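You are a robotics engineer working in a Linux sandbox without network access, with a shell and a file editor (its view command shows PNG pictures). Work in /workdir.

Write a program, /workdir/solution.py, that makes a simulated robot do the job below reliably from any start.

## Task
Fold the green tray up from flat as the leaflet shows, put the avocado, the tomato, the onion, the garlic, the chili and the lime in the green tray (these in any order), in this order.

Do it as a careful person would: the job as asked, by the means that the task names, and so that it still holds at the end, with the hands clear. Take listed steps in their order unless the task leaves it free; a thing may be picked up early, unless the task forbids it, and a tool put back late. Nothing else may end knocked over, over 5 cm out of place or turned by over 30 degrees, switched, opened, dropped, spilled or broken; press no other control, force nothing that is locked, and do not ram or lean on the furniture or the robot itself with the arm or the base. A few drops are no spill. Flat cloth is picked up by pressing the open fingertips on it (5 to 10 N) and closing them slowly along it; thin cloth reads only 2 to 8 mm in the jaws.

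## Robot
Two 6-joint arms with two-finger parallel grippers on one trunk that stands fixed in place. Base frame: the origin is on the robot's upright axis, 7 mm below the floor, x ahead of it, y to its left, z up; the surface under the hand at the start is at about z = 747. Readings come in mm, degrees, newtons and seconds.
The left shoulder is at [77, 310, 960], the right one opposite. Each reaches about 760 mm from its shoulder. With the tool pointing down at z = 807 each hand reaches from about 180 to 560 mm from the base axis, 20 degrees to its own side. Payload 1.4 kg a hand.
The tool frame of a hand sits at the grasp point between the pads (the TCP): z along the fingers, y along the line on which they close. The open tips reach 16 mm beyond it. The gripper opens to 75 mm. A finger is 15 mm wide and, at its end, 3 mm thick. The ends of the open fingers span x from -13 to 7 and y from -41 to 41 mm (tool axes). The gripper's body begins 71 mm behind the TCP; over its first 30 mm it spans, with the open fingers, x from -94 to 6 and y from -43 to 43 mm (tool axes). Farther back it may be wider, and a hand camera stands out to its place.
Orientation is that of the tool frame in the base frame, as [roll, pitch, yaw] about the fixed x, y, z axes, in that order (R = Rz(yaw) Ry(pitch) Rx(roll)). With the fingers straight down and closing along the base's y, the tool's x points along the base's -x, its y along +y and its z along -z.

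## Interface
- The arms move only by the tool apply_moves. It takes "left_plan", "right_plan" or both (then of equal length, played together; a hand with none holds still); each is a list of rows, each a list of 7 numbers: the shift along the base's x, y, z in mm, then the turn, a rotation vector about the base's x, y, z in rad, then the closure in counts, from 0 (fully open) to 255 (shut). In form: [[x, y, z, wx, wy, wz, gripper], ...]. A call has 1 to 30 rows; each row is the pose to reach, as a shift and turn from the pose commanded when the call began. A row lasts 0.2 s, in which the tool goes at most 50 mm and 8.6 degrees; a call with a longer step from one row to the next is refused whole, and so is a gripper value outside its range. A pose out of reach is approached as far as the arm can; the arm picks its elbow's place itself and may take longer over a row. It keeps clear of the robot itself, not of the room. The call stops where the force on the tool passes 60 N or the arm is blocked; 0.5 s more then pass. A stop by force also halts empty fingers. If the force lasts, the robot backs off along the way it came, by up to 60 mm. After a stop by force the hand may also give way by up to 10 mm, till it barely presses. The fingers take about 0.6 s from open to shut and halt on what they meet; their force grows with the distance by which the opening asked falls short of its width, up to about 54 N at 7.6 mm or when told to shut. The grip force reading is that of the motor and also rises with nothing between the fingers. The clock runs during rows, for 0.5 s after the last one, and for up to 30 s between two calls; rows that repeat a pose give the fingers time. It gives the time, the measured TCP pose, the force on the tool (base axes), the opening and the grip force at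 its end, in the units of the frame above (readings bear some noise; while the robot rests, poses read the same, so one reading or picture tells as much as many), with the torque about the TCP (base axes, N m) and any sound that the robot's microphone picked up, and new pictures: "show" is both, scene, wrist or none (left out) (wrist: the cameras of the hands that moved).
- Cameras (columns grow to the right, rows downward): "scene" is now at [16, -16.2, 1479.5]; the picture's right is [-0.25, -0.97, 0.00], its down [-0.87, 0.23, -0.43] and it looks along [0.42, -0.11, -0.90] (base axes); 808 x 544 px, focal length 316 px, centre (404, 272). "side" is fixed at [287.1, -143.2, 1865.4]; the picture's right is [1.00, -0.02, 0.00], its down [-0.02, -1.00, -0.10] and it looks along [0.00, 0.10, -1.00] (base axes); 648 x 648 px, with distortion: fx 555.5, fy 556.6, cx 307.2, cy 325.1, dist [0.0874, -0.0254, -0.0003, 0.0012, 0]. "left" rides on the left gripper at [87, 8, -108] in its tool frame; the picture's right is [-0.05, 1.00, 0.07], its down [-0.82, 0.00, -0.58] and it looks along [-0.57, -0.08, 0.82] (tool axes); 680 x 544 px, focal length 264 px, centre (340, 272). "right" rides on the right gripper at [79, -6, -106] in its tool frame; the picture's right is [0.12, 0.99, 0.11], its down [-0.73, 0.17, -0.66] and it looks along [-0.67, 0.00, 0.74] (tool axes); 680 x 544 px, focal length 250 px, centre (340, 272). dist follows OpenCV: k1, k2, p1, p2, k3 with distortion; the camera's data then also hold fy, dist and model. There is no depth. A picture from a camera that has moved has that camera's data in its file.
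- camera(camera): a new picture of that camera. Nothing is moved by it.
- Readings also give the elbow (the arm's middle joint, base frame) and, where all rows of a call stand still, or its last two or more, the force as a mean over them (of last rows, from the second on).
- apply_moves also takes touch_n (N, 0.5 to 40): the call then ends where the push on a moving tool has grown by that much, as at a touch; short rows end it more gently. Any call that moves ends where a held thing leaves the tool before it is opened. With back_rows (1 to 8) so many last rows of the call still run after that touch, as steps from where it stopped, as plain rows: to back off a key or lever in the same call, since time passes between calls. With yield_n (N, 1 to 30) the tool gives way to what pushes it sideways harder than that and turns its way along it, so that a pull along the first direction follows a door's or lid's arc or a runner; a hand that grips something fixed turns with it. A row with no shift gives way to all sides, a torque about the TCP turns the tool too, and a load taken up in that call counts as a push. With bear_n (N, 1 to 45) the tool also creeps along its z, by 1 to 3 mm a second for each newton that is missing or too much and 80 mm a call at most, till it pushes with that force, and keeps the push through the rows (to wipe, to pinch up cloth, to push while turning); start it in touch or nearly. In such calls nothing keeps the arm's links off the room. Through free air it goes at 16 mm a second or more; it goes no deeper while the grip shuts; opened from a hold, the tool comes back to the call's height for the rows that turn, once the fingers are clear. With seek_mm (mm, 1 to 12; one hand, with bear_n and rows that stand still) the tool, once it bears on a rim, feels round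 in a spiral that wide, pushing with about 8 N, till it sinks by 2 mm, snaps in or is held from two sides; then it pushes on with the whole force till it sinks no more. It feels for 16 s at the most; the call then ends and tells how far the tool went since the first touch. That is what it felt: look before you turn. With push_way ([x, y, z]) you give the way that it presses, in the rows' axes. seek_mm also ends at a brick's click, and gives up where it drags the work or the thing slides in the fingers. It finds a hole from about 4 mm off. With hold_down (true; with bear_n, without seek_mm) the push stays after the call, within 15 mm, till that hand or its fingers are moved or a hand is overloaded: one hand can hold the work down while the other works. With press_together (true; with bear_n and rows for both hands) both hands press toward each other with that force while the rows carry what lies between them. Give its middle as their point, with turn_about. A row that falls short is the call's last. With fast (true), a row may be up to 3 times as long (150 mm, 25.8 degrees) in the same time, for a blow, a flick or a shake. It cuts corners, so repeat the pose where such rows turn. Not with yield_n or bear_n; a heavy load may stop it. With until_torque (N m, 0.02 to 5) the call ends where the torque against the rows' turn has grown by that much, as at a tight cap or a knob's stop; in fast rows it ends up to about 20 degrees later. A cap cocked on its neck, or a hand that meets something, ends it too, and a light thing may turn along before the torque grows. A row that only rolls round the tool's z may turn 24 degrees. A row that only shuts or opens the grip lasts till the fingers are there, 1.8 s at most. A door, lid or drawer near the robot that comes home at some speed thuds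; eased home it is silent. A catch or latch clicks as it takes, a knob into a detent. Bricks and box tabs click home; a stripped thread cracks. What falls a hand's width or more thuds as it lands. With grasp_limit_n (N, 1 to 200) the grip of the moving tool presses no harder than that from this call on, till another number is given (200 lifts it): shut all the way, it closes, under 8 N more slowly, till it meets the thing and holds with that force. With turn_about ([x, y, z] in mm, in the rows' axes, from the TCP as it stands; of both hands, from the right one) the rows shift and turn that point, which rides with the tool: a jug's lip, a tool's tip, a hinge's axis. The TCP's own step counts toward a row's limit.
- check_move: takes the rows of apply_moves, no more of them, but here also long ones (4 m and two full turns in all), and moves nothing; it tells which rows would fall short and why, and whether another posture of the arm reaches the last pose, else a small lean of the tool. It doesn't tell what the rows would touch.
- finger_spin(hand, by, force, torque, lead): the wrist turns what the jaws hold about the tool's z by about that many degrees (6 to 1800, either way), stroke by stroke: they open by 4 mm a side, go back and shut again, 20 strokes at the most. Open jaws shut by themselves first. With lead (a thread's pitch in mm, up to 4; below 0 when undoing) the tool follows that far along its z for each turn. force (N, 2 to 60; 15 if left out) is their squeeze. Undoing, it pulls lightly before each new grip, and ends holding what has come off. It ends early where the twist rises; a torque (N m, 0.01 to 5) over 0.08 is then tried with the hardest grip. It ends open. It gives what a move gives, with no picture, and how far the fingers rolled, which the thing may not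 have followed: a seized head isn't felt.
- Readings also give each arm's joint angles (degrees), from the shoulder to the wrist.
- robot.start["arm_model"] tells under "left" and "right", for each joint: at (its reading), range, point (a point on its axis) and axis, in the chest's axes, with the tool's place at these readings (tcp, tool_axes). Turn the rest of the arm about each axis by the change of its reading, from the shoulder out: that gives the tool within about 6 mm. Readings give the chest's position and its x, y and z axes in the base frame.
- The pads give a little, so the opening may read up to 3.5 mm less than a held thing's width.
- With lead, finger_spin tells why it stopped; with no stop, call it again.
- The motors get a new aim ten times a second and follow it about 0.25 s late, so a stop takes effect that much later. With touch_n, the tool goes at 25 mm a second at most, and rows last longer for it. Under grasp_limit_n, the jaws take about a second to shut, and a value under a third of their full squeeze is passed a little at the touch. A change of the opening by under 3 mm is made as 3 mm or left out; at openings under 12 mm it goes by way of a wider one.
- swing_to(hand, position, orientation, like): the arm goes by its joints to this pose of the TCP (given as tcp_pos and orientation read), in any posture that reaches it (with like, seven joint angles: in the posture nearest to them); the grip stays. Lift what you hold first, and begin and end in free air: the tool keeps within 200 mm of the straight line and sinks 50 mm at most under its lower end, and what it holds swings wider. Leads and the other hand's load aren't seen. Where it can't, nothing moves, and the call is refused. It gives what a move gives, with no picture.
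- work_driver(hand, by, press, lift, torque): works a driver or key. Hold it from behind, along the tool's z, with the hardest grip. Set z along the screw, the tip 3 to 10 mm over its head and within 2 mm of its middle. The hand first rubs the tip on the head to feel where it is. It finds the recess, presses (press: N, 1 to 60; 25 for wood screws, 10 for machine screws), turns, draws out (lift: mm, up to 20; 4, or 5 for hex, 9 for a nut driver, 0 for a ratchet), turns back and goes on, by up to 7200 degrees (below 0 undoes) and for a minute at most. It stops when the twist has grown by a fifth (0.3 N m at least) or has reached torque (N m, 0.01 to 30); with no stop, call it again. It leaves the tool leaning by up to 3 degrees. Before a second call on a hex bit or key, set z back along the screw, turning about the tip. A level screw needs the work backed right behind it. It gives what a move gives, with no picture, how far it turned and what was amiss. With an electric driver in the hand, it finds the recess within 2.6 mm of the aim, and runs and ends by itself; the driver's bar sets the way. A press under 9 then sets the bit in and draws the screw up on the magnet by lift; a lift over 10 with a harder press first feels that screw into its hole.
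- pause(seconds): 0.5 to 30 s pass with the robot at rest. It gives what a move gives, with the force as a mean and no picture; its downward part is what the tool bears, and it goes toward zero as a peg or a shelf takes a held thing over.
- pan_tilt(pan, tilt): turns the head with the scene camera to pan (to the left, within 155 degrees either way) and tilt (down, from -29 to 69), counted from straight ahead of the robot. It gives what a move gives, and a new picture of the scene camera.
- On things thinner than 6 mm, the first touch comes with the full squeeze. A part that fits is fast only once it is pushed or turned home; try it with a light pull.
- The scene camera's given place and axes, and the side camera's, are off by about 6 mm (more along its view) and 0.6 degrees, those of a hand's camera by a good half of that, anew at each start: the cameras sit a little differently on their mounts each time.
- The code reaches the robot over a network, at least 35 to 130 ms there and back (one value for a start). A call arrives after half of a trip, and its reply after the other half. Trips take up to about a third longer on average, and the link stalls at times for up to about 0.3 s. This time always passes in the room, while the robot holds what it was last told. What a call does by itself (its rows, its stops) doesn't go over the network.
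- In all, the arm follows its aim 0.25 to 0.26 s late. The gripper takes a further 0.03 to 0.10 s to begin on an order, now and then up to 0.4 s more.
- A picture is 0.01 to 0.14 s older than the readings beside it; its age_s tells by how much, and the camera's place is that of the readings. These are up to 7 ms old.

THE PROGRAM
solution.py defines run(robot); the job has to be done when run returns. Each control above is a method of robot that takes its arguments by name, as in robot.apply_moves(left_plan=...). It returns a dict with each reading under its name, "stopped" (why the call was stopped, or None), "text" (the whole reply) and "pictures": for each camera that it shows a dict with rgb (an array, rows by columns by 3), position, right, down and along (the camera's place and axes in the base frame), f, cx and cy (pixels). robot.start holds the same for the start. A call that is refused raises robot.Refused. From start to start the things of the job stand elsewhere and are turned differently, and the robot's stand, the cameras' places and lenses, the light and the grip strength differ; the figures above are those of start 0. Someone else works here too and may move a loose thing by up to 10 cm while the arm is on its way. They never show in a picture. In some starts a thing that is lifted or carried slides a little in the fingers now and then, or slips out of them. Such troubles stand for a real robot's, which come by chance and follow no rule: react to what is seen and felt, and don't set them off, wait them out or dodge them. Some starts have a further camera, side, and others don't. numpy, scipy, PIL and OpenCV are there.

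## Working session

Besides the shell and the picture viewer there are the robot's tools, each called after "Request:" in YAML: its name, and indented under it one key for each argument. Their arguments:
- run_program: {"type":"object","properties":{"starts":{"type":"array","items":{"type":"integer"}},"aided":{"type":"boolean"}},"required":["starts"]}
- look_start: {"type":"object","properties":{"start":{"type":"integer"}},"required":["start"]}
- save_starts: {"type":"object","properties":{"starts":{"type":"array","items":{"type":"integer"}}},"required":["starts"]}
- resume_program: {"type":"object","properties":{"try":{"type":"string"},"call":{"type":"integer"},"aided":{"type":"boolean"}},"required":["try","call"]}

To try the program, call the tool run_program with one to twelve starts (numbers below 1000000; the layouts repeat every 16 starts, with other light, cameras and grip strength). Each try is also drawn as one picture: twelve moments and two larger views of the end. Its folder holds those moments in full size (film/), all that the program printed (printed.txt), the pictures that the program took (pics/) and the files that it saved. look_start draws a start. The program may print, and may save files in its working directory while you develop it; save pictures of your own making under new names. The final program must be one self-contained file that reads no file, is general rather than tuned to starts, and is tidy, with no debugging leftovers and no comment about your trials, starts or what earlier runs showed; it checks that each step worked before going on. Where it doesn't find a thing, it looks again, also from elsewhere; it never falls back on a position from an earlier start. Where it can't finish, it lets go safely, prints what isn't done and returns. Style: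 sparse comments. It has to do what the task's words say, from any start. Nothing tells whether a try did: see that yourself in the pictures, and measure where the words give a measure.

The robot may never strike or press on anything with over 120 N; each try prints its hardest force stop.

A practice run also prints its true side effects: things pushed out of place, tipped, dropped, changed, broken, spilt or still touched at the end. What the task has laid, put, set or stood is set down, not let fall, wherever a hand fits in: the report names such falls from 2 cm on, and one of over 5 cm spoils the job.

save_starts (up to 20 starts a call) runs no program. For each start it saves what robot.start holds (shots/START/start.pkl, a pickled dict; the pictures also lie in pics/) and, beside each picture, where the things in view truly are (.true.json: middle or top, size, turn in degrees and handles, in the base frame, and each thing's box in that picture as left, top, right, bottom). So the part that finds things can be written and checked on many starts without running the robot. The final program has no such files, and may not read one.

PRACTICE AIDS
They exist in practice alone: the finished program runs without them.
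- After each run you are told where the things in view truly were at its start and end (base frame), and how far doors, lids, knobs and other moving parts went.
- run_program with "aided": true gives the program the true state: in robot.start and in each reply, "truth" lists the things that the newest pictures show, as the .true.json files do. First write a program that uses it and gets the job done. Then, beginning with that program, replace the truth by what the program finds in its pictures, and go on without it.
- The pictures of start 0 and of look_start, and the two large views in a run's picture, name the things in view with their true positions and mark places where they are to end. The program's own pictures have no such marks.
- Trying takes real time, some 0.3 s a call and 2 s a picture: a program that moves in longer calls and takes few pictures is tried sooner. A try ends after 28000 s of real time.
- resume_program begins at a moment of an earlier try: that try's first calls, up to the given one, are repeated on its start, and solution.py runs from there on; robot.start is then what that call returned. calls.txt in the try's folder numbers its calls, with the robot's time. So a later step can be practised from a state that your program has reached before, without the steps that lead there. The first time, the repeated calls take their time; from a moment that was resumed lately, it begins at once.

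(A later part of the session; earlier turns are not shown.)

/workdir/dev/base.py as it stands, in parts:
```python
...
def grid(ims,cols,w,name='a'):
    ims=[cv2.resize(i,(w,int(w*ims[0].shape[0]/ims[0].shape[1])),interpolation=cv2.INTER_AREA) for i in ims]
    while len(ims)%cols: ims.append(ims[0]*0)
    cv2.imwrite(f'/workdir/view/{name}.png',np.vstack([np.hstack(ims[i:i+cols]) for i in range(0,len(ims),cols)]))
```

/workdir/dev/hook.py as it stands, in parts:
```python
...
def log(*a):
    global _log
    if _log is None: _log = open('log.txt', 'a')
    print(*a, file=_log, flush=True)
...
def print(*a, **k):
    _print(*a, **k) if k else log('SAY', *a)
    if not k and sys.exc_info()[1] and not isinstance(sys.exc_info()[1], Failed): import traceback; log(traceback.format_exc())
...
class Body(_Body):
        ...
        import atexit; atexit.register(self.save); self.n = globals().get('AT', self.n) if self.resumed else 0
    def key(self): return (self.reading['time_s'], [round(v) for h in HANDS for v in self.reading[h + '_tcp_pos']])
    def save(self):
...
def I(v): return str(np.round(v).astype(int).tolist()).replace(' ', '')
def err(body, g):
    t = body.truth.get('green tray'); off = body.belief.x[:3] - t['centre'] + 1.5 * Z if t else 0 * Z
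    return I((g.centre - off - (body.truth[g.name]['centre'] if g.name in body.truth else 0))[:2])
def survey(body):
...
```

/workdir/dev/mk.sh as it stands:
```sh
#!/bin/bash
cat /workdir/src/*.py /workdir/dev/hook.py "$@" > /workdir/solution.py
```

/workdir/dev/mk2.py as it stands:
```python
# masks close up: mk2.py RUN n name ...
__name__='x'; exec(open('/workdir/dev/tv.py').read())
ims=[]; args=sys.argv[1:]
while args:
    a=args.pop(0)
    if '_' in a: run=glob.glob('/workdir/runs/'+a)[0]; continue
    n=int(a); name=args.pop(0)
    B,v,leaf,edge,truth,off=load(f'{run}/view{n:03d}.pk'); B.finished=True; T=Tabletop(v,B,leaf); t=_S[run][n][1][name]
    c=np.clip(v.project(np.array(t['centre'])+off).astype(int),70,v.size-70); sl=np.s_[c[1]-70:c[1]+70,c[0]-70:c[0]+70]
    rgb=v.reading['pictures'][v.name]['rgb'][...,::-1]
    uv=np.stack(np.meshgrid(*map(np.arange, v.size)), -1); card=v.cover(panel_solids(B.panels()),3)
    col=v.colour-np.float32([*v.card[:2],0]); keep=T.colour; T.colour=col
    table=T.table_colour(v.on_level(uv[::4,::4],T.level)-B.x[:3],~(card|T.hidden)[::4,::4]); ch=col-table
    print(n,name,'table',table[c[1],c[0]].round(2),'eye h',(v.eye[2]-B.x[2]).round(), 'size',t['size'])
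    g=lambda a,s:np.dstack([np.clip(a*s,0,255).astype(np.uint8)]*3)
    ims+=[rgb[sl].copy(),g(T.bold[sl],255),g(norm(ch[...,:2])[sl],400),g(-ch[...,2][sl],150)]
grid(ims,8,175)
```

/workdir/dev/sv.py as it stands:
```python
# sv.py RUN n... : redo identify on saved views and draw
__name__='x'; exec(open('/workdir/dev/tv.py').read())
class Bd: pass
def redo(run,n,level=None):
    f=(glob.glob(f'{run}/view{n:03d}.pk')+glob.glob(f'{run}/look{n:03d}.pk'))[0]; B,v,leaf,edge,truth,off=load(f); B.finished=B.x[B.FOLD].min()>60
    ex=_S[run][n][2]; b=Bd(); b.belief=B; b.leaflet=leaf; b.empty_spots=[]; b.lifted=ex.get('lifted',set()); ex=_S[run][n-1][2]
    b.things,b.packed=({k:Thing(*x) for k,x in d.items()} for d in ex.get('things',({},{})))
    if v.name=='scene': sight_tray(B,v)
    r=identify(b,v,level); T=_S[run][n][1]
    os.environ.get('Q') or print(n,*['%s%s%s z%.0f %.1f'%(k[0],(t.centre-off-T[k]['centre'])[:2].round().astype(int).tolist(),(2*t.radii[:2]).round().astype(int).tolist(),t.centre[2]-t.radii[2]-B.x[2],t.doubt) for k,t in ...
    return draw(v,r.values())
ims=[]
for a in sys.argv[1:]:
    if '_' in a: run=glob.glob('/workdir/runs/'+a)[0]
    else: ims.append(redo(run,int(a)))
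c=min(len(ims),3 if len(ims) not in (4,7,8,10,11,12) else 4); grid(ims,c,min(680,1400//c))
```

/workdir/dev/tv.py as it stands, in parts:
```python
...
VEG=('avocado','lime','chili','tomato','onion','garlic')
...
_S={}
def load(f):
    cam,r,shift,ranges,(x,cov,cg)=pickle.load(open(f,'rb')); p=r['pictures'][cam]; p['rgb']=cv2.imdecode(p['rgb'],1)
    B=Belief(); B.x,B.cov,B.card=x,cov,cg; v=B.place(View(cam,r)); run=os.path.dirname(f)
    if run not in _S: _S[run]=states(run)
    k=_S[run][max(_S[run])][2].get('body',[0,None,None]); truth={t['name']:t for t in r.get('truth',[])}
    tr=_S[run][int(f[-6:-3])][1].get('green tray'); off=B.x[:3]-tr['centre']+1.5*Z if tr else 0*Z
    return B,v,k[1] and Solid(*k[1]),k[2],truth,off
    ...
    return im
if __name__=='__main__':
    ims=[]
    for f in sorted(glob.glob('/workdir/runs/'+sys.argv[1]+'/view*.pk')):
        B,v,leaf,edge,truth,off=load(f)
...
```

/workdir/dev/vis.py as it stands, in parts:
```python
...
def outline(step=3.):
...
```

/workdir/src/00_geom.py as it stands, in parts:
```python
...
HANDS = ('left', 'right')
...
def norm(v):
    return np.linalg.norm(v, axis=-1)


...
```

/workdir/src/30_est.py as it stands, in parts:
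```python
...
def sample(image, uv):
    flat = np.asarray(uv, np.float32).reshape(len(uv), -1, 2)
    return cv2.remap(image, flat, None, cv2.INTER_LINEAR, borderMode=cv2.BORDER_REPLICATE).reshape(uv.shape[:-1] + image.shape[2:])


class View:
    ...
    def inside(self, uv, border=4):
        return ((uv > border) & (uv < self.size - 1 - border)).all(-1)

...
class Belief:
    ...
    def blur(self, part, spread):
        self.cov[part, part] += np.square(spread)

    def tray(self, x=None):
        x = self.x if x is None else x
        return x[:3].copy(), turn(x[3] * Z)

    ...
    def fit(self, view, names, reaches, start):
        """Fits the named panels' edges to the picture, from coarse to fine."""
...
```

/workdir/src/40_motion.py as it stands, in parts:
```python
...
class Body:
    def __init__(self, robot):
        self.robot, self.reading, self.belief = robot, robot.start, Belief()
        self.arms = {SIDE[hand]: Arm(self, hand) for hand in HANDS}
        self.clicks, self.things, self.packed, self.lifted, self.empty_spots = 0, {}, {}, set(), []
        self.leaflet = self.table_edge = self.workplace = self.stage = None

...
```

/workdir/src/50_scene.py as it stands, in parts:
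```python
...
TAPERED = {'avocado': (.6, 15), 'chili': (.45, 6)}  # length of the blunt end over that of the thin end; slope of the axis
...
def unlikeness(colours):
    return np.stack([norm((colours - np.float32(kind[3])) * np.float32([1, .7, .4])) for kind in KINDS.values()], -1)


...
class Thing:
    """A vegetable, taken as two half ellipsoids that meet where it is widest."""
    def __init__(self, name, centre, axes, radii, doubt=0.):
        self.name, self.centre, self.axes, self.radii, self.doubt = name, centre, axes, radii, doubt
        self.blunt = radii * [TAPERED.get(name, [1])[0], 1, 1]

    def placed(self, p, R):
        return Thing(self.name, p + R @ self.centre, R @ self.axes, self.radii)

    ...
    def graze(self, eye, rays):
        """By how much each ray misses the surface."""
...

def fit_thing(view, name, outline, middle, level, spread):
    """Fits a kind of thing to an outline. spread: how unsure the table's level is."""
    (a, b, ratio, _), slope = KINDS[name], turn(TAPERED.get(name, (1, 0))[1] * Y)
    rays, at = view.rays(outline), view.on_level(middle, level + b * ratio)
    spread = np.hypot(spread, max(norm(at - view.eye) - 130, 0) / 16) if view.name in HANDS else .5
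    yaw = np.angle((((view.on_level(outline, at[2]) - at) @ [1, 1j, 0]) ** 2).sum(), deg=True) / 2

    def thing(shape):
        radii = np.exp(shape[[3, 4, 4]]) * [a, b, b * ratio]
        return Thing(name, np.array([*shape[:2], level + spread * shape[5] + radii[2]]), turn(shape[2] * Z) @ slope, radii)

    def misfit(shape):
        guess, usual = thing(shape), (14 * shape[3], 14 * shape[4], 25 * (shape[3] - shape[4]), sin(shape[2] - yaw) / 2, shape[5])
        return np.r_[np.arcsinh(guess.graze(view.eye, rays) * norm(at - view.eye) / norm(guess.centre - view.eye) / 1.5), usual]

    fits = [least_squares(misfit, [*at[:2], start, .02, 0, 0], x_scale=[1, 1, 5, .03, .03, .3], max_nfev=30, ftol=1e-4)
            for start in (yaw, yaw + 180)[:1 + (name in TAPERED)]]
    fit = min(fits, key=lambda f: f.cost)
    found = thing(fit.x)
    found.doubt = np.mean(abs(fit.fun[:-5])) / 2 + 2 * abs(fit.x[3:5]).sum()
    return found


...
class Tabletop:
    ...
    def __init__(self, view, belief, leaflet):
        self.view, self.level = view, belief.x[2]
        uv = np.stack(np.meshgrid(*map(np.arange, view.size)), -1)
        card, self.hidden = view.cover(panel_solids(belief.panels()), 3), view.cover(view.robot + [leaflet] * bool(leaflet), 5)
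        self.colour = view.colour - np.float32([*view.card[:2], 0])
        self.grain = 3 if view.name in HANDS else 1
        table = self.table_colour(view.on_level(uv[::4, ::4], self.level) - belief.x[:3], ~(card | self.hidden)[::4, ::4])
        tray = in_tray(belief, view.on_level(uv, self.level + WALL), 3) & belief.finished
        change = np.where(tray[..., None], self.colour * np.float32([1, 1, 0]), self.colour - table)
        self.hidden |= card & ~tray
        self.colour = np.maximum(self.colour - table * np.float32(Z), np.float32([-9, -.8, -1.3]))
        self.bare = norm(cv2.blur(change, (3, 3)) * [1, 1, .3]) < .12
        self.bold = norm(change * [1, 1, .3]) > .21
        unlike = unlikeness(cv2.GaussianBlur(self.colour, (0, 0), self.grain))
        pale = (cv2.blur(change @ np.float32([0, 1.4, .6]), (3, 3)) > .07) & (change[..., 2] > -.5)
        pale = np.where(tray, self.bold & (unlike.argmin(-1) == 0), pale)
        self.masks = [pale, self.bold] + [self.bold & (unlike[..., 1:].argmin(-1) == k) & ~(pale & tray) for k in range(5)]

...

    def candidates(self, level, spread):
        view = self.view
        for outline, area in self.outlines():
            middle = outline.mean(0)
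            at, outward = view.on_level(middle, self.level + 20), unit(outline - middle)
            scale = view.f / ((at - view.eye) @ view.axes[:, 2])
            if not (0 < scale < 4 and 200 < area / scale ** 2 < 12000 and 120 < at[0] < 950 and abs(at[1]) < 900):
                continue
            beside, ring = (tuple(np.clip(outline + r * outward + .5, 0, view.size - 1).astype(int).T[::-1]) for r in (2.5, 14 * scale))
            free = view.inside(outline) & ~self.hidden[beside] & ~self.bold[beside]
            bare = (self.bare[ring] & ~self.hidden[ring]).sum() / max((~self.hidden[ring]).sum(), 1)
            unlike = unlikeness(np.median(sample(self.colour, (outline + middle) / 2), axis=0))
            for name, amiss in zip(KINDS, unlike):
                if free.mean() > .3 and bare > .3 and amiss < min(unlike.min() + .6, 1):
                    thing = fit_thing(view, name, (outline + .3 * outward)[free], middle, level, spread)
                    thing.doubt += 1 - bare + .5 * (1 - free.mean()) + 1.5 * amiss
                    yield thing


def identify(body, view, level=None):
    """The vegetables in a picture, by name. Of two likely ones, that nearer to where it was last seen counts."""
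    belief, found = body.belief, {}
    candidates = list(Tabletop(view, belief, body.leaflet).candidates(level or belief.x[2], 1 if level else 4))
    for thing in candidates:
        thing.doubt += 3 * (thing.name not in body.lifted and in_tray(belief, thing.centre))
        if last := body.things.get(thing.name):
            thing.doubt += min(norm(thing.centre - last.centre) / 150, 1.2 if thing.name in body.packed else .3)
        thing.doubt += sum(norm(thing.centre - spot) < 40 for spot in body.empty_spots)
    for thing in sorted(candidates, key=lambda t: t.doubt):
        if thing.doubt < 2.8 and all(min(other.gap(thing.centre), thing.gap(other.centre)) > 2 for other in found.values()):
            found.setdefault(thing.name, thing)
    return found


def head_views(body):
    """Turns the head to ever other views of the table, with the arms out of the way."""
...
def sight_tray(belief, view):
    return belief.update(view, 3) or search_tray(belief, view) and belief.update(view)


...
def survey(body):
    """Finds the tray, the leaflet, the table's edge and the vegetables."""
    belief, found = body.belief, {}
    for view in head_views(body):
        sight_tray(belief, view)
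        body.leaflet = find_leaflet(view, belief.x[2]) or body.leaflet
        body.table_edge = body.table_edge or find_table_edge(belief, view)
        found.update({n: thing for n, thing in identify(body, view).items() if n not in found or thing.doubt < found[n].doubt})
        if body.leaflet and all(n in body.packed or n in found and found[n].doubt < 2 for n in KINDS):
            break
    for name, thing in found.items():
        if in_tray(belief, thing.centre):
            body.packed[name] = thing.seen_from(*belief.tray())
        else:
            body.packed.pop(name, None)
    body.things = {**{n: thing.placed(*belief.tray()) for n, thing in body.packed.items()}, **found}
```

View /workdir/view/a.png

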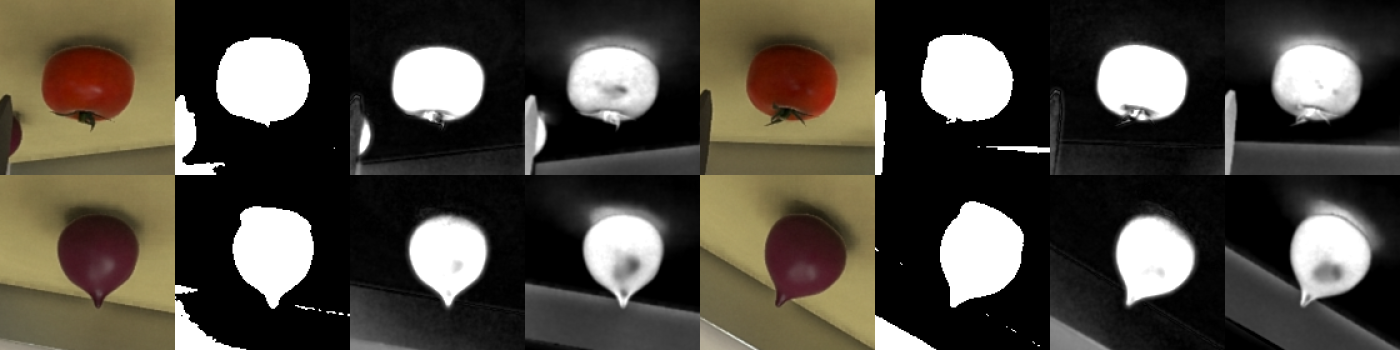

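```bash
cd /workdir && sed -n 1,110p src/30_est.py
```

```text
# ---------------------------------------------------------------- seeing the tray

def sample(image, uv):
    flat = np.asarray(uv, np.float32).reshape(len(uv), -1, 2)
    return cv2.remap(image, flat, None, cv2.INTER_LINEAR, borderMode=cv2.BORDER_REPLICATE).reshape(uv.shape[:-1] + image.shape[2:])


class View:
    """A picture, with the readings taken beside it and the best known place of its camera."""

    def __init__(self, name, reading):
        picture = reading['pictures'][name]
        self.name, self.reading = name, reading
        self.rgb = cv2.GaussianBlur(picture['rgb'].astype(np.float32), (0, 0), .7) + 3
        self.colour = np.log(self.rgb) @ np.float32([[1, 0, 0], [-1, -1, 1], [0, 1, 0]])  # redness, blueness, brightness
        self.size = np.array(self.rgb.shape[1::-1])
        self.f, self.centre = picture['f'], np.array([picture['cx'], picture['cy']]) - .5
        axes = np.column_stack([picture['right'], picture['down'], picture['along']])
        self.told = np.array(picture['position'], float), Rotation.from_matrix(axes).as_matrix()
        self.eye, self.axes = self.told
        self.card, self.robot = np.array([-.4, -.3, 4.5]), []

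    def project(self, points):
        d = (points - self.eye) @ self.axes
        return self.centre + self.f * d[..., :2] / np.maximum(d[..., 2:], 1e-3)

    def rays(self, uv):
        return (uv - self.centre) / self.f @ self.axes[:, :2].T + self.axes[:, 2]

    def on_level(self, uv, z):
        rays = self.rays(uv)
        return self.eye + rays * (z - self.eye[2]) / np.minimum(rays[..., 2:], -1e-3)

    def inside(self, uv, border=4):
        return ((uv > border) & (uv < self.size - 1 - border)).all(-1)

    def shows(self, points):
        return self.inside(self.project(points)) & (first_hit(self.robot, self.eye, points - self.eye, 3) > 1)

    def cover(self, solids, grow):
        """The pixels that show these bodies."""
        uv = np.stack(np.meshgrid(*(np.arange(.5, n, 2) for n in self.size)), -1)
        rays, covered = self.rays(uv), np.zeros(uv.shape[:2], bool)
        for solid in solids:
            corners, depth = self.project(solid.points), ((solid.points - self.eye) @ self.axes[:, 2]).min()
            margin = 3 * grow * self.f / depth if depth > 10 else np.inf
            near = ((uv > corners.min(0) - margin) & (uv < corners.max(0) + margin)).all(-1)
            covered[near] |= np.isfinite(solid.entry(self.eye, rays[near], grow))
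        return covered.repeat(2, 0).repeat(2, 1)[:self.size[1], :self.size[0]]

    def find_edges(self, points, outward, normals, slot, card, reach):
        """Looks across each edge sample, as far as reach (px), for where its green face ends."""
        facing = np.sign(dot(self.eye - points, normals))[:, None] * normals
        points = points + CARD / 2 * facing
        uv = self.project(points)
        across = unit(self.project(points + np.cross(normals, outward)) - uv)[:, ::-1] * [1, -1]
        spread = dot(self.project(points + outward) - uv, across)
        across *= np.sign(spread)[:, None]
        cut = dot(self.project(points - CARD * facing) - uv, across)
        depth = (points - self.eye) @ self.axes[:, 2]
        behind = first_hit(card, self.eye, self.rays(uv + (np.maximum(cut, 0) + 2.5)[:, None] * across)) - depth
        before = first_hit(card, self.eye, self.rays(uv)) - depth
        contrast = (cut > 1) | np.isinf(behind) | slot
        usable = self.shows(points) & (abs(spread) > np.where(slot, .3, .12)) & (before > -3) & (behind > np.where(slot, -12, 12))
        reach = np.broadcast_to(reach, len(uv))
        steps = np.arange(-np.ceil(reach.max()) - 2, np.ceil(reach.max()) + 2.1, .5)
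        shift, found = np.zeros(len(uv)), np.zeros(len(uv), bool)
        if usable.any():
            red, green, _ = np.moveaxis(sample(self.rgb, uv[usable, None] + steps[:, None] * across[usable, None]), 2, 0)
            excess = np.maximum(green - np.exp(-self.card[0] - .42) * red, -2)
            hue = np.log(green / red) + self.card[0]
            by_hue = contrast[usable, None]
            fade = np.minimum(hue[:, :-8] - hue[:, 8:], .45) / .45 * (excess[:, 8:] < .6 * excess[:, :-8])
            shade = np.minimum(abs(np.log(green[:, :-8] / green[:, 8:])) / .3, 1)
            score = np.where(by_hue, fade, shade) * (hue[:, :-8] > -.25)
            score = cv2.blur(score, (5, 1))
            away = abs(steps[4:-4]) / reach[usable, None]
            rows = np.arange(len(score))
            best = (score * (1 - .5 * away ** 2) * (away <= 1)).argmax(1)
            slope = np.where(by_hue, np.maximum(-np.diff(excess), 0), abs(np.diff(green)))
            weights = slope[rows[:, None], best[:, None] + np.arange(8)] ** 2 + 1e-9
            shift[usable] = steps[4 + best] + weights @ np.linspace(-1.75, 1.75, 8) / weights.sum(1)
            found[usable] = score[rows, best] > .4
        return dict(points=points, across=across, hit=uv + shift[:, None] * across, shift=shift,
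                    found=found & self.inside(uv + shift[:, None] * across), due=usable & contrast)


class Match:
    """How well a state accounts for the edges in a picture."""

    def __init__(self, x, info, edges):
        self.x, self.info, self.edges = x, info, edges
        self.hits, self.misses = edges['found'].sum(), (edges['due'] & ~edges['found']).sum()

    def __gt__(self, other):
        return self.hits - self.misses / 2 > other.hits - other.misses / 2


class Belief:
    """Kalman estimate of the tray's place and fold angles and of the errors in the arms' and cameras' readings."""
    TRAY, FOLD, TRUNK, HEAD, JITTER = (np.arange(a, b) for a, b in ((0, 4), (4, 16), (16, 22), (58, 64), (64, 70)))
    ARM = {'left': np.arange(22, 40), 'right': np.arange(40, 58)}  # joint offsets, joint flex, camera mount

    def __init__(self):
        self.x = np.zeros(70)
        self.x[:3] = 400, 0, 742
        for part in self.ARM.values():
            self.x[part[6:12]] = .08, .08, .08, .45, .45, .5
        arm = [1.5, 1.5, 1.5, 3, 3, 3, .03, .03, .03, .12, .12, .2, 2.5, 2.5, 2.5, .3, .3, .3]
        self.cov = np.diag(np.square([50, 50, 15, 20] + [.05] * 12 + [3, 3, 3, .6, 1, 1.2] + arm * 2 + [6, 6, 9, .9, .6, .6] + [1] * 6))
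```

```bash
cd /workdir && python3 - <<'EOF'
import re,glob,numpy as np
rows=[]
for f in sorted(glob.glob('runs/090_*/log.txt')+glob.glob('runs/088_*/log.txt')):
    sv={};sees=None;low=None
    for l in open(f):
        if 'survey' in l: sv={m[0]:np.array([int(m[1]),int(m[2])]) for m in re.findall(r' ([a-z])\[(-?\d+),(-?\d+)\]',l)}
        if '~sees [' in l: sees=np.array(eval(l.split()[2]))
        if '~lower' in l: low=l.split()
        if ' pick ' in l:
            n=l.split()[2]; at=eval(low[2]); d=sees-sv.get(n[0],0*sees); out=np.array([at[0]-60,at[1]-300*np.sign(at[1])],float); r=np.linalg.norm(out); out/=r
            rows.append((int(low[3][4:]),round(r),n[0],round(d@out),round(d@[-out[1],out[0]])))
print(*['%d/%d%s %d,%d;'%r for r in sorted(rows)])
EOF
```

```text
0/151c -6,7; 0/183o 0,-1; 0/223g -1,2; 0/242o 2,-2; 0/244a 0,2; 0/279c 4,4; 0/301g 1,-4; 0/305l 5,-1; 0/309l -1,-4; 0/313c -12,-8; 0/314c -1,-12; 0/318g -8,10; 0/334o -11,-1; 0/345t -2,2; 0/348g -2,7; 0/360a 7,-2; 0/368l -3,-2; 0/387a -8,1; 0/392o 0,-1; 0/395l 2,4; 0/402l 5,1; 0/404o -1,-3; 0/405c -9,-1; 0/420o -5,-1; 0/448t 0,5; 0/460l 0,-2; 0/467o -3,1; 0/472c -2,-9; 0/477t -8,5; 0/479g -1,6; 0/486t -3,-2; 0/489t -4,2; 0/495a -13,-5; 0/506t 0,3; 4/506c -15,-1; 4/514a -3,-3; 4/520g 9,7; 8/521l -3,-12; 8/528t -4,1; 12/539a -12,-8; 12/543l 6,2; 12/588a -1,3; 16/546a -19,0; 16/556t 1,8; 20/556a -1,-6; 20/566a -18,-9; 20/569a -14,-9; 20/576g -3,7; 24/524c -2,-6; 24/578l -19,-4; 24/582o -6,-3; 24/587a -7,-5; 36/631a -22,11; 36/632t -20,2; 36/645c -8,-4;
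```

```bash
cd /workdir && python3 - <<'EOF'
p='src/50_scene.py'; s=open(p).read()
s=s.replace("""        self.blunt = radii * [TAPERED.get(name, [1])[0], 1, 1]
""","""        self.blunt = radii * [TAPERED.get(name, [1])[0], 1, 1]
        self.middle = centre + axes @ (radii - self.blunt) / 2
""")
s=s.replace('''def fit_thing(view, name, outline, middle, level, spread):
    """Fits a kind of thing to an outline. spread: how unsure the table's level is."""''','''def fit_thing(view, name, outline, middle, level, spread, surveyed):
    """Fits a kind of thing to an outline. spread: how unsure the table's level is; surveyed: the thing as the head saw it."""''')
s=s.replace("""        return np.r_[np.arcsinh(guess.graze(view.eye, rays) * norm(at - view.eye) / norm(guess.centre - view.eye) / 1.5), usual]
""","""        shift = (guess.middle - surveyed.middle)[:2] / 6 if surveyed and norm(at - surveyed.middle) < 45 else (0, 0)
        return np.r_[np.arcsinh(guess.graze(view.eye, rays) * norm(at - view.eye) / norm(guess.centre - view.eye) / 1.5), usual, shift]
""")
s=s.replace("np.mean(abs(fit.fun[:-5])) / 2","np.mean(abs(fit.fun[:len(rays)])) / 2")
s=s.replace("""        self.bold = norm(change * [1, 1, .3]) > .21
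""","""        self.bold = (norm(change * [1, 1, .3]) > .21) & ((norm(cv2.blur(change, (3, 3))[..., :2]) > .14) | tray)
""")
s=s.replace("def candidates(self, level, spread):","def candidates(self, level, spread, surveyed):")
s=s.replace("middle, level, spread)\n                    thing.doubt","middle, level, spread, surveyed.get(name))\n                    thing.doubt")
s=s.replace("candidates(level or belief.x[2], 1 if level else 4))","candidates(level or belief.x[2], 1 if level else 4, body.surveyed))")
s=s.replace("""    belief, found = body.belief, {}
    for view in head_views(body):
        sight_tray""","""    belief, found, body.surveyed = body.belief, {}, {}
    for view in head_views(body):
        sight_tray""")
s=s.replace("""    body.things = {**{n: thing.placed(*belief.tray()) for n, thing in body.packed.items()}, **found}
""","""    body.things, body.surveyed = {**{n: thing.placed(*belief.tray()) for n, thing in body.packed.items()}, **found}, found
""")
open(p,'w').write(s)
p='src/40_motion.py'; s=open(p).read()
s=s.replace("self.clicks, self.things, self.packed, self.lifted, self.empty_spots = 0, {}, {}, set(), []","self.clicks, self.things, self.surveyed, self.packed, self.lifted, self.empty_spots = 0, {}, {}, {}, set(), []")
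open(p,'w').write(s)
p='dev/sv.py'; s=open(p).read()
s=s.replace("b.empty_spots=[];","b.empty_spots=[]; b.surveyed={};").replace("(t.centre-off-T[k]['centre'])","(t.middle-off-T[k]['centre'])")
open(p,'w').write(s)
p='dev/hook.py'; s=open(p).read()
s=s.replace("I((g.centre - off","I((g.middle - off")
open(p,'w').write(s)
EOF
cat dev/base.py; python3 dev/sv.py 090_start5 435 453 485 510 090_start1 501 626
```

```text
import os; os.environ['OMP_NUM_THREADS']='1'; os.environ['OPENBLAS_NUM_THREADS']='1'
import glob,pickle,sys,time,json
for _f in sorted(glob.glob('/workdir/src/*.py')): exec(compile(open(_f).read(),_f,'exec'))
np.set_printoptions(precision=1,suppress=True,linewidth=200)
def overlay(B,v,S=1):
    im=cv2.resize((255*(v.reading['pictures'][v.name]['rgb'][...,::-1]/255.)**.7).astype(np.uint8),None,fx=S,fy=S,interpolation=cv2.INTER_CUBIC); s=v.match.edges
    for sol in [b for h in HANDS for b in hand_solids(*B.tool(h,v.reading),v.reading[h+'_grip_width'])[:4]]:
        d=(sol.points-v.eye)@v.axes[:,2]
        if d.min()>5: cv2.polylines(im,[cv2.convexHull(((v.project(sol.points)+.5)*S).astype(np.int32))],True,(255,128,0),1)
    for uv,g,d in zip(v.project(s['points']),s['found'],s['due']):
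        if g or d: cv2.circle(im,tuple((((uv+.5)*S-.5)*16).astype(int).tolist()),20,(0,255,255) if g and d else (255,255,255) if g else (0,0,255),-1,cv2.LINE_AA,4)
    return im
def grid(ims,cols,w,name='a'):
    ims=[cv2.resize(i,(w,int(w*ims[0].shape[0]/ims[0].shape[1])),interpolation=cv2.INTER_AREA) for i in ims]
    while len(ims)%cols: ims.append(ims[0]*0)
    cv2.imwrite(f'/workdir/view/{name}.png',np.vstack([np.hstack(ims[i:i+cols]) for i in range(0,len(ims),cols)]))
435 t[-16, 4][55, 55] z3 1.4
453 o[-11, 3][52, 52] z-2 1.1 t[-22, -2][54, 56] z3 1.3
485 o[-7, 5][51, 52] z-2 1.1
510 o[-10, 5][52, 51] z-2 1.1
501 l[2, 0][53, 44] z-0 0.5 o[0, -1][51, 50] z-0 0.7 a[0, -2][107, 52] z-0 1.0 c[6, -2][97, 25] z0 1.1 t[1, -2][61, 59] z0 1.3 g[-523, 867][39, 37] z-0 1.6
626 g[-524, 862][44, 45] z-3 1.2
```

View /workdir/view/a.png

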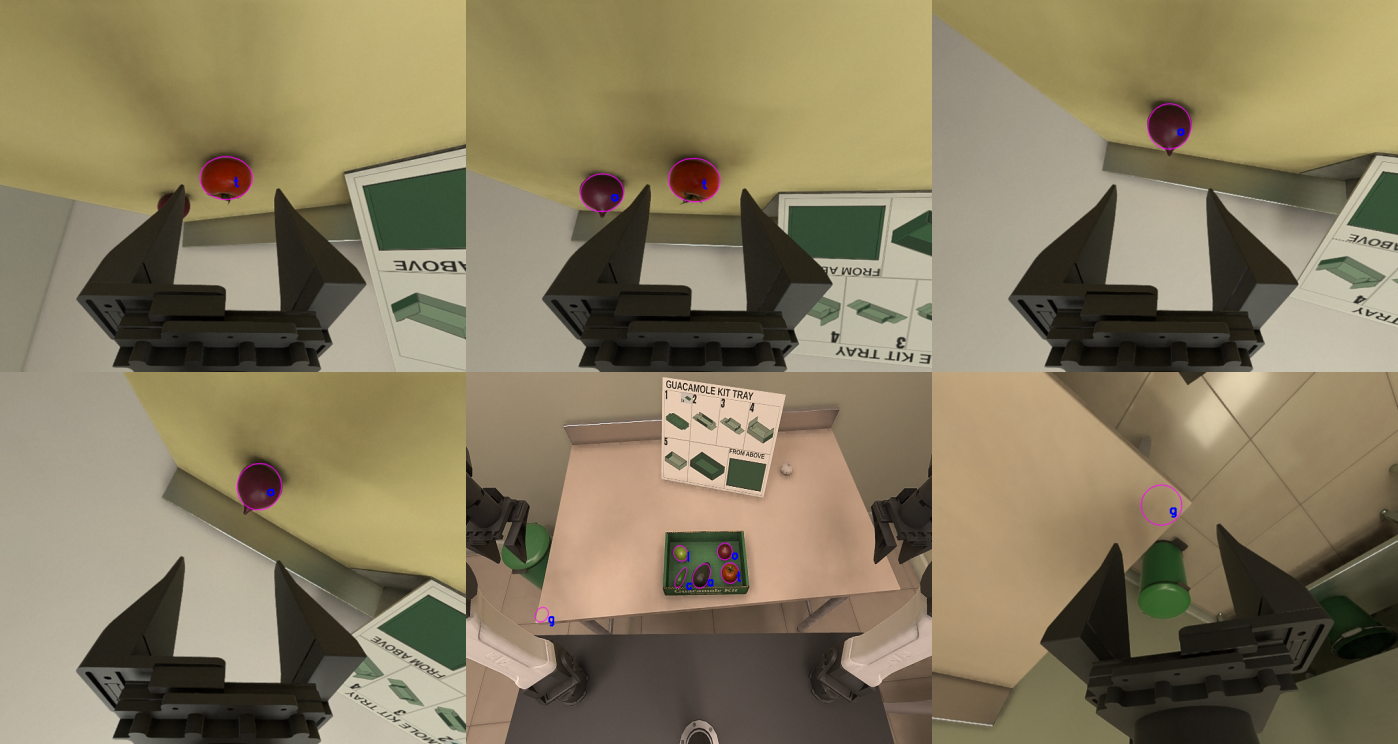

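```bash
cd /workdir && ls dev | tr '\n' ' '; nproc; cat > dev/hv.py <<'EOF'
# all head views of the given runs: identify, and list errors
__name__='x'; exec(open('/workdir/dev/tv.py').read())
from multiprocessing import get_context
class Bd: pass
def one(f):
    run=os.path.dirname(f); n=int(f[-6:-3]); B,v,leaf,edge,truth,off=load(f)
    if (v.name=='scene')!=(MODE=='h') or n not in _S[run]: return None
    B.finished=B.x[B.FOLD].min()>60
    ex=_S[run][n][2]; b=Bd(); b.belief=B; b.leaflet=leaf; b.empty_spots=[]; b.surveyed={}; b.lifted=ex.get('lifted',set()); tgt=ex.get('target'); ex=_S[run][n-1][2]
    b.things,b.packed=({k:Thing(*x) for k,x in d.items()} for d in ex.get('things',({},{})))
    if v.name=='scene':
        if not b.things or not sight_tray(B,v): return None
        if min(abs(v.reading[h+'_tcp_pos'][1]) for h in HANDS)<400: return None
        b.things={k:t for k,t in b.things.items() if k in b.packed}
        off=B.x[:3]-_S[run][n][1]['green tray']['centre']+1.5*Z
    elif not tgt: return None
    r=identify(b,v); T=_S[run][n][1]
    return [(f[14:-3],k,k in r and np.r_[(r[k].middle-off-T[k]['centre'])[:2],r[k].doubt,getattr(r[k],'dbg',0),2*r[k].radii[1]/T[k]['size'][1]]) for k in (VEG if v.name=='scene' else [tgt])]
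MODE=sys.argv[1]; fs=sorted(f for a in sys.argv[2:] for f in glob.glob('/workdir/runs/'+a+'/view*.pk'))
sys.modules['x']=sys.modules['__main__']
with get_context('fork').Pool(os.cpu_count()) as P: res=[x for r in P.map(one,fs,4) if r for x in r]
for k in VEG:
    g=np.array([e for _,n,e in res if n==k and e is not False and norm(e[:2])<30])
    print(k,len(g),'rms',np.sqrt((g[:,:2]**2).mean(0)).round(1),'doubt %.1f/%.1f'%(g[:,2].mean(),g[:,2].max()),'dbg %.3f %.3f'%(g[:,3].min(),np.median(g[:,3])),'size %.3f %.3f'%(g[:,4].mean(),g[:,4].std()))
print(*['%s %s %s;'%(f[4:].replace('start','s').replace('/view',':'),n[0],'-' if e is False else '%d,%d d%.1f %.3f'%tuple(e[:4])) for f,n,e in res if e is False or norm(e[:2])>=30][:60])
EOF
python3 - <<'EOF'
p='/workdir/src/50_scene.py'; s=open(p).read()
s=s.replace("""            unlike = unlikeness(np.median(sample(self.colour, (outline + middle) / 2), axis=0))
""","""            unlike = unlikeness(np.median(sample(self.colour, (outline + middle) / 2), axis=0))
            shading = np.ptp(np.percentile(sample(view.colour[..., 2], .6 * outline + .4 * middle), (15, 85)))
""")
s=s.replace("""                    yield thing
""","""                    thing.dbg = shading
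                    yield thing
""")
open(p,'w').write(s)
EOF
time python3 dev/hv.py h '090_*'; time python3 dev/hv.py w '090_*'
```

```text
base.py brief.sh calfit.py calfit2.py calv.py cam.py chain.py dry.py e1.py e10.py e11.py e12.py e13.py e14.py e15.py e16.py e17.py e18.py e19.py e2.py e20.py e21.py e22.py e23.py e24.py e25.py e26.py e27.py e28.py e29.py e3.py e30.py e31.py e32.py e33.py e34.py e35.py e36.py e37.py e38.py e39.py e4.py e40.py e41.py e42.py e43.py e44.py e45.py e5.py e6.py e7.py e8.py e9.py hook.py last.sh lg.sh lib.py mk.sh mk2.py mv.sh off.py ov.py rg.sh scan.py servo.py sheet.py shots.py st.py stiff.py sum.sh sv.py tplan.py tscene.py tv.py vis.py wall.py 2
avocado 106 rms [7.2 4.1] doubt 1.2/2.3 dbg 0.109 0.340 size 0.888 0.053
lime 113 rms [2.5 1.8] doubt 0.6/1.5 dbg 0.102 0.213 size 1.047 0.029
chili 112 rms [3.7 3.8] doubt 1.0/1.9 dbg 0.087 0.210 size 0.890 0.034
tomato 113 rms [2.  2.5] doubt 1.1/2.5 dbg 0.336 0.445 size 1.064 0.041
onion 113 rms [3.8 1.4] doubt 0.9/1.9 dbg 0.082 0.258 size 0.990 0.045
garlic 89 rms [2.7 3.6] doubt 0.6/1.7 dbg 0.038 0.167 size 0.947 0.066
s1:053 g -520,854 d1.0 0.010; s1:067 g -519,855 d1.0 0.011; s1:128 g -521,857 d1.2 0.013; s1:142 g -524,862 d1.5 0.008; s1:156 g -522,861 d1.4 0.012; s1:361 g -528,891 d0.8 0.023; s1:388 g -523,858 d1.1 0.015; s1:414 g -525,860 d1.4 0.011; s1:441 g -526,865 d1.6 0.015; s1:473 g -526,868 d1.5 0.012; s1:501 g -525,867 d1.6 0.012; s1:516 g -525,865 d1.4 0.008; s1:543 g -526,866 d1.5 0.010; s1:558 g -527,866 d1.6 0.009; s1:562 g -527,867 d1.6 0.013; s1:577 g -524,858 d1.1 0.011; s1:595 g -527,866 d1.6 0.011; s1:604 g -526,867 d1.5 0.012; s1:619 g -527,867 d1.6 0.012; s1:623 g -525,867 d1.6 0.014; s1:641 g -527,867 d1.6 0.010; s1:659 g -527,869 d1.6 0.014; s1:674 g -525,865 d1.5 0.011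; s1:689 g -526,867 d1.5 0.011; s12:052 a 25,108 d1.3 0.189; s12:541 c -; s5:052 a 243,243 d2.0 0.119; s5:102 a 249,246 d2.3 0.091; s5:116 a 258,246 d2.4 0.084; s5:320 a 236,247 d2.3 0.115; s7:318 a 27,12 d2.2 0.420; s7:346 a 27,13 d2.1 0.371;
avocado 31 rms [6.1 4.2] doubt 1.3/2.6 dbg 0.181 0.292 size 0.890 0.059
lime 24 rms [4.2 3.7] doubt 0.5/0.8 dbg 0.055 0.174 size 1.019 0.012
chili 34 rms [6.4 4.1] doubt 1.2/1.7 dbg 0.143 0.217 size 0.905 0.033
tomato 27 rms [10.2  4.2] doubt 1.0/1.6 dbg 0.209 0.346 size 1.002 0.023
onion 25 rms [7.1 2.8] doubt 0.9/1.3 dbg 0.256 0.386 size 0.948 0.018
garlic 24 rms [6.7 5.6] doubt 0.7/1.9 dbg 0.082 0.239 size 0.919 0.047
s1:504 g -623,853 d1.4 0.175; s1:506 g -; s1:508 g -; s1:510 g -638,966 d2.0 0.147; s1:512 g -575,885 d1.6 0.021; s1:519 g -520,864 d1.3 0.015; s1:521 g -612,836 d1.3 0.122; s1:524 g -543,902 d2.7 0.349; s1:526 g -643,875 d1.6 0.181; s1:528 g -; s1:530 g -; s1:537 g -79,33 d1.7 0.048; s1:539 g -200,-67 d0.8 0.030; s1:546 g -625,855 d1.4 0.163; s1:548 g -; s1:550 g -; s1:552 g -641,968 d2.0 0.143; s1:554 g -; s1:565 g -626,854 d1.4 0.146; s1:567 g -; s1:569 g -; s1:571 g -639,967 d2.0 0.129; s1:573 g -; s1:580 g -524,864 d1.3 0.015; s1:582 g -616,837 d1.3 0.116; s1:585 g -; s1:587 g -647,876 d1.5 0.173; s1:589 g -; s1:591 g -; s1:598 g -626,854 d1.4 0.178; s1:600 g -; s1:607 g -626,855 d1.4 0.149; s1:609 g -; s1:611 g -; s1:613 g -639,970 d2.0 0.150; s1:615 g -579,854 d1.7 0.024; s1:626 g -523,862 d1.2 0.011; s1:628 g -607,826 d1.4 0.155; s1:631 g -524,903 d2.5 0.649; s1:633 g -595,896 d1.3 0.096; s1:635 g -542,930 d2.5 0.572; s1:637 g -616,897 d1.4 0.106; s1:644 g -524,867 d1.5 0.023; s1:646 g -616,840 d1.3 0.133; s1:649 g -; s1:651 g -647,879 d1.6 0.188; s1:653 g -; s1:655 g -; s1:662 g -627,856 d1.4 0.177; s1:664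 g -; s1:666 g -; s1:668 g -625,945 d1.9 0.285; s1:670 g -; s1:677 g -619,841 d1.5 0.116; s1:679 g -; s1:681 g -510,945 d2.4 0.107; s1:683 g -580,964 d1.9 0.173; s1:685 g -; s12:415 o -; s4:322 a -234,-19 d1.7 0.320;
real	2m1.403s
user	3m52.800s
sys	0m5.097s

real	1m56.949s
user	3m36.760s
sys	0m12.608s
```

```bash
cd /workdir && python3 - <<'EOF'
p='/workdir/src/50_scene.py'; s=open(p).read()
s=s.replace("""                    thing.dbg = shading
""","")
s=s.replace("thing.doubt += 1 - bare + .5 * (1 - free.mean()) + 1.5 * amiss","thing.doubt += 1 - bare + .5 * (1 - free.mean()) + 1.5 * amiss + max(3 - shading / .02, 0)")
open(p,'w').write(s)
EOF
python3 dev/sv.py 090_start5 52 090_start12 52 541 415 090_start4 322 090_start1 501
```

```text
52 l[-1, 0][53, 43] z-0 0.5 g[1, 0][45, 44] z-0 0.5 o[-2, 2][53, 54] z0 0.7 c[0, 1][96, 25] z0 0.8 t[-1, 1][62, 59] z0 1.3 a[244, 243][139, 63] z0 2.3
52 l[1, 0][55, 48] z0 0.6 o[-6, 3][51, 50] z-0 0.8 g[0, -3][40, 38] z-0 1.1 t[1, -3][60, 54] z0 1.1 c[7, 6][83, 21] z-0 1.2 a[3, 4][93, 46] z-0 1.4
541 g[3, 2][44, 45] z-0 0.7 o[1, 0][54, 54] z0 0.8 l[5, 1][53, 45] z-0 0.9 t[2, 0][60, 59] z0 1.4 a[3, 3][92, 45] z-0 1.6
415
322 l[1, -5][57, 46] z3 0.6 a[-235, -20][114, 57] z2 1.7 c[116, 3][95, 25] z2 1.9 g[178, 696][51, 49] z6 2.4
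501 l[2, 0][53, 44] z-0 0.5 o[0, -1][51, 50] z-0 0.7 a[0, -2][107, 52] z-0 1.0 c[6, -2][97, 25] z0 1.1 t[1, -2][61, 59] z0 1.3 g[-423, 898][46, 46] z0 2.1
```

View /workdir/view/a.png

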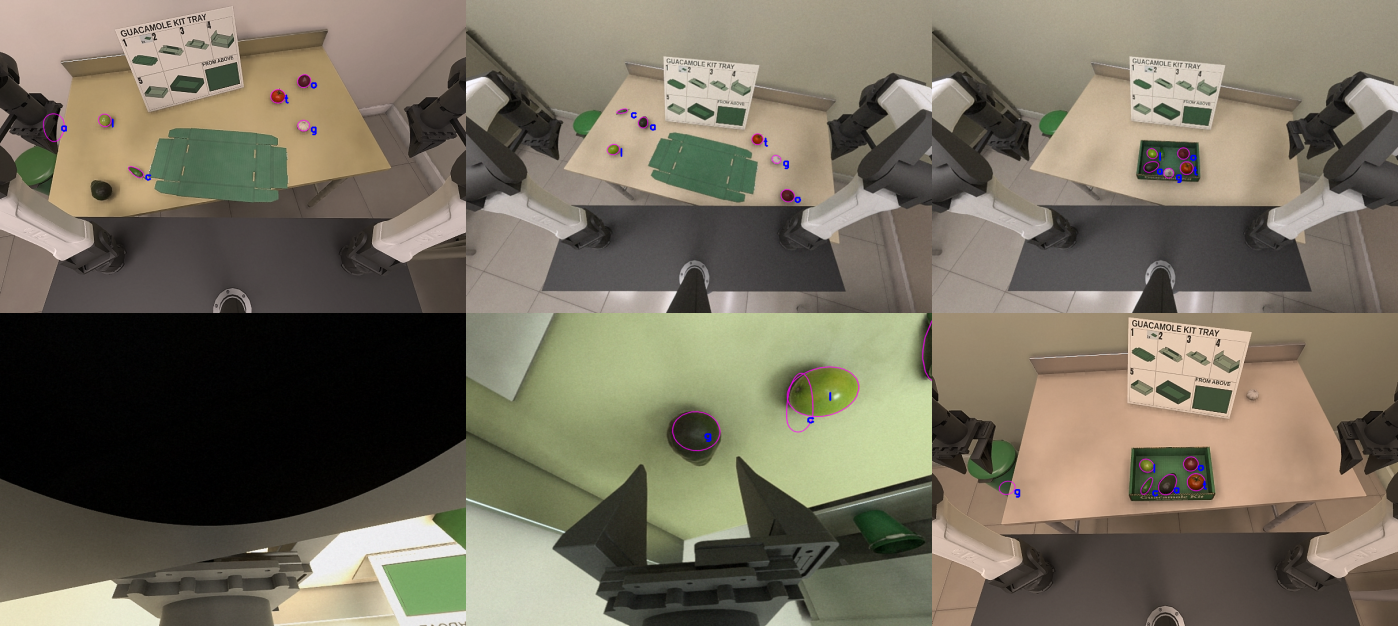

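```bash
cd /workdir && python3 - <<'EOF'
p='/workdir/src/50_scene.py'; s=open(p).read()
s=s.replace("""        self.bold = (norm(change * [1, 1, .3]) > .21) & ((norm(cv2.blur(change, (3, 3))[..., :2]) > .14) | tray)
""","""        self.bold = norm(change * [1, 1, .3]) > .21
""")
s=s.replace("""            free = view.inside(outline) & ~self.hidden[beside] & ~self.bold[beside]
""","""            step = norm((sample(view.colour, outline + 2 * outward) - sample(view.colour, outline - 3 * outward)) * [1, 1, .3])
            free = view.inside(outline) & ~self.hidden[beside] & ~self.bold[beside] & (step > .55 * np.median(step))
""")
open(p,'w').write(s)
p='/workdir/dev/mk2.py'; s=open(p).read()
s=s.replace("70,v.size-70); sl=np.s_[c[1]-70:c[1]+70,c[0]-70:c[0]+70]","(h:=70 if v.name in HANDS else 24),v.size-h); sl=np.s_[c[1]-h:c[1]+h,c[0]-h:c[0]+h]")
s=s.replace("ims+=[rgb[sl].copy(),g(T.bold[sl],255),g(norm(ch[...,:2])[sl],400),g(-ch[...,2][sl],150)]","ims+=[cv2.resize(i,(140,140),interpolation=0) for i in [rgb[sl].copy(),g(T.bold[sl],255),g(T.masks[0][sl],255),g(ch[...,0][sl]+.3,425),g(ch[...,1][sl]+.3,425),g(ch[...,2][sl]+1,128)]]").replace("grid(ims,8,175)","grid(ims,12,115)")
s=s.replace("table[c[1],c[0]].round(2)","table[c[1],c[0]].round(2).tolist(),'change',ch[c[1]-3:c[1]+4,c[0]-3:c[0]+4].mean((0,1)).round(2).tolist()")
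s=s.replace("print(n,name,'table',","print(n,name,'table',*map(lambda x:re.sub(r'(\\.\\d\\d)\\d+',r'\\1',str(x)),(").replace(",'eye h',(v.eye[2]-B.x[2]).round(), 'size',t['size'])",")))")
open(p,'w').write(s)
EOF
a=""; for s in 1 3 4 5 6 7 8 12; do n=$(grep -m1 survey runs/090_start$s/log.txt | cut -d' ' -f1 | tr -d '#'); a="$a 090_start$s $n garlic"; done; python3 dev/mk2.py $a 090_start1 501 garlic 53 garlic
```

```text
38 garlic table [0.51, 0.25, 5.01] change [-0.03, 0.07, 0.09]
38 garlic table [0.55, 0.07, 4.82] change [-0.10, 0.18, 0.10]
38 garlic table [0.37, -0.02, 5.17] change [0.07, 0.20, 0.20]
38 garlic table [0.44, -0.05, 5.03] change [-0.01, 0.18, 0.10]
38 garlic table [0.5, 0.03, 4.80] change [-0.07, 0.25, 0.34]
38 garlic table [0.64, -0.00, 5.17] change [-0.05, 0.23, 0.00]
38 garlic table [0.51, -0.10, 5.11] change [0.05, 0.33, 0.03]
38 garlic table [0.50, 0.12, 5.13] change [-0.02, 0.10, 0.05]
501 garlic table [0.49, 0.25, 5.01] change [-0.05, 0.07, 0.09]
53 garlic table [0.51, 0.25, 5.01] change [-0.05, 0.07, 0.09]
```

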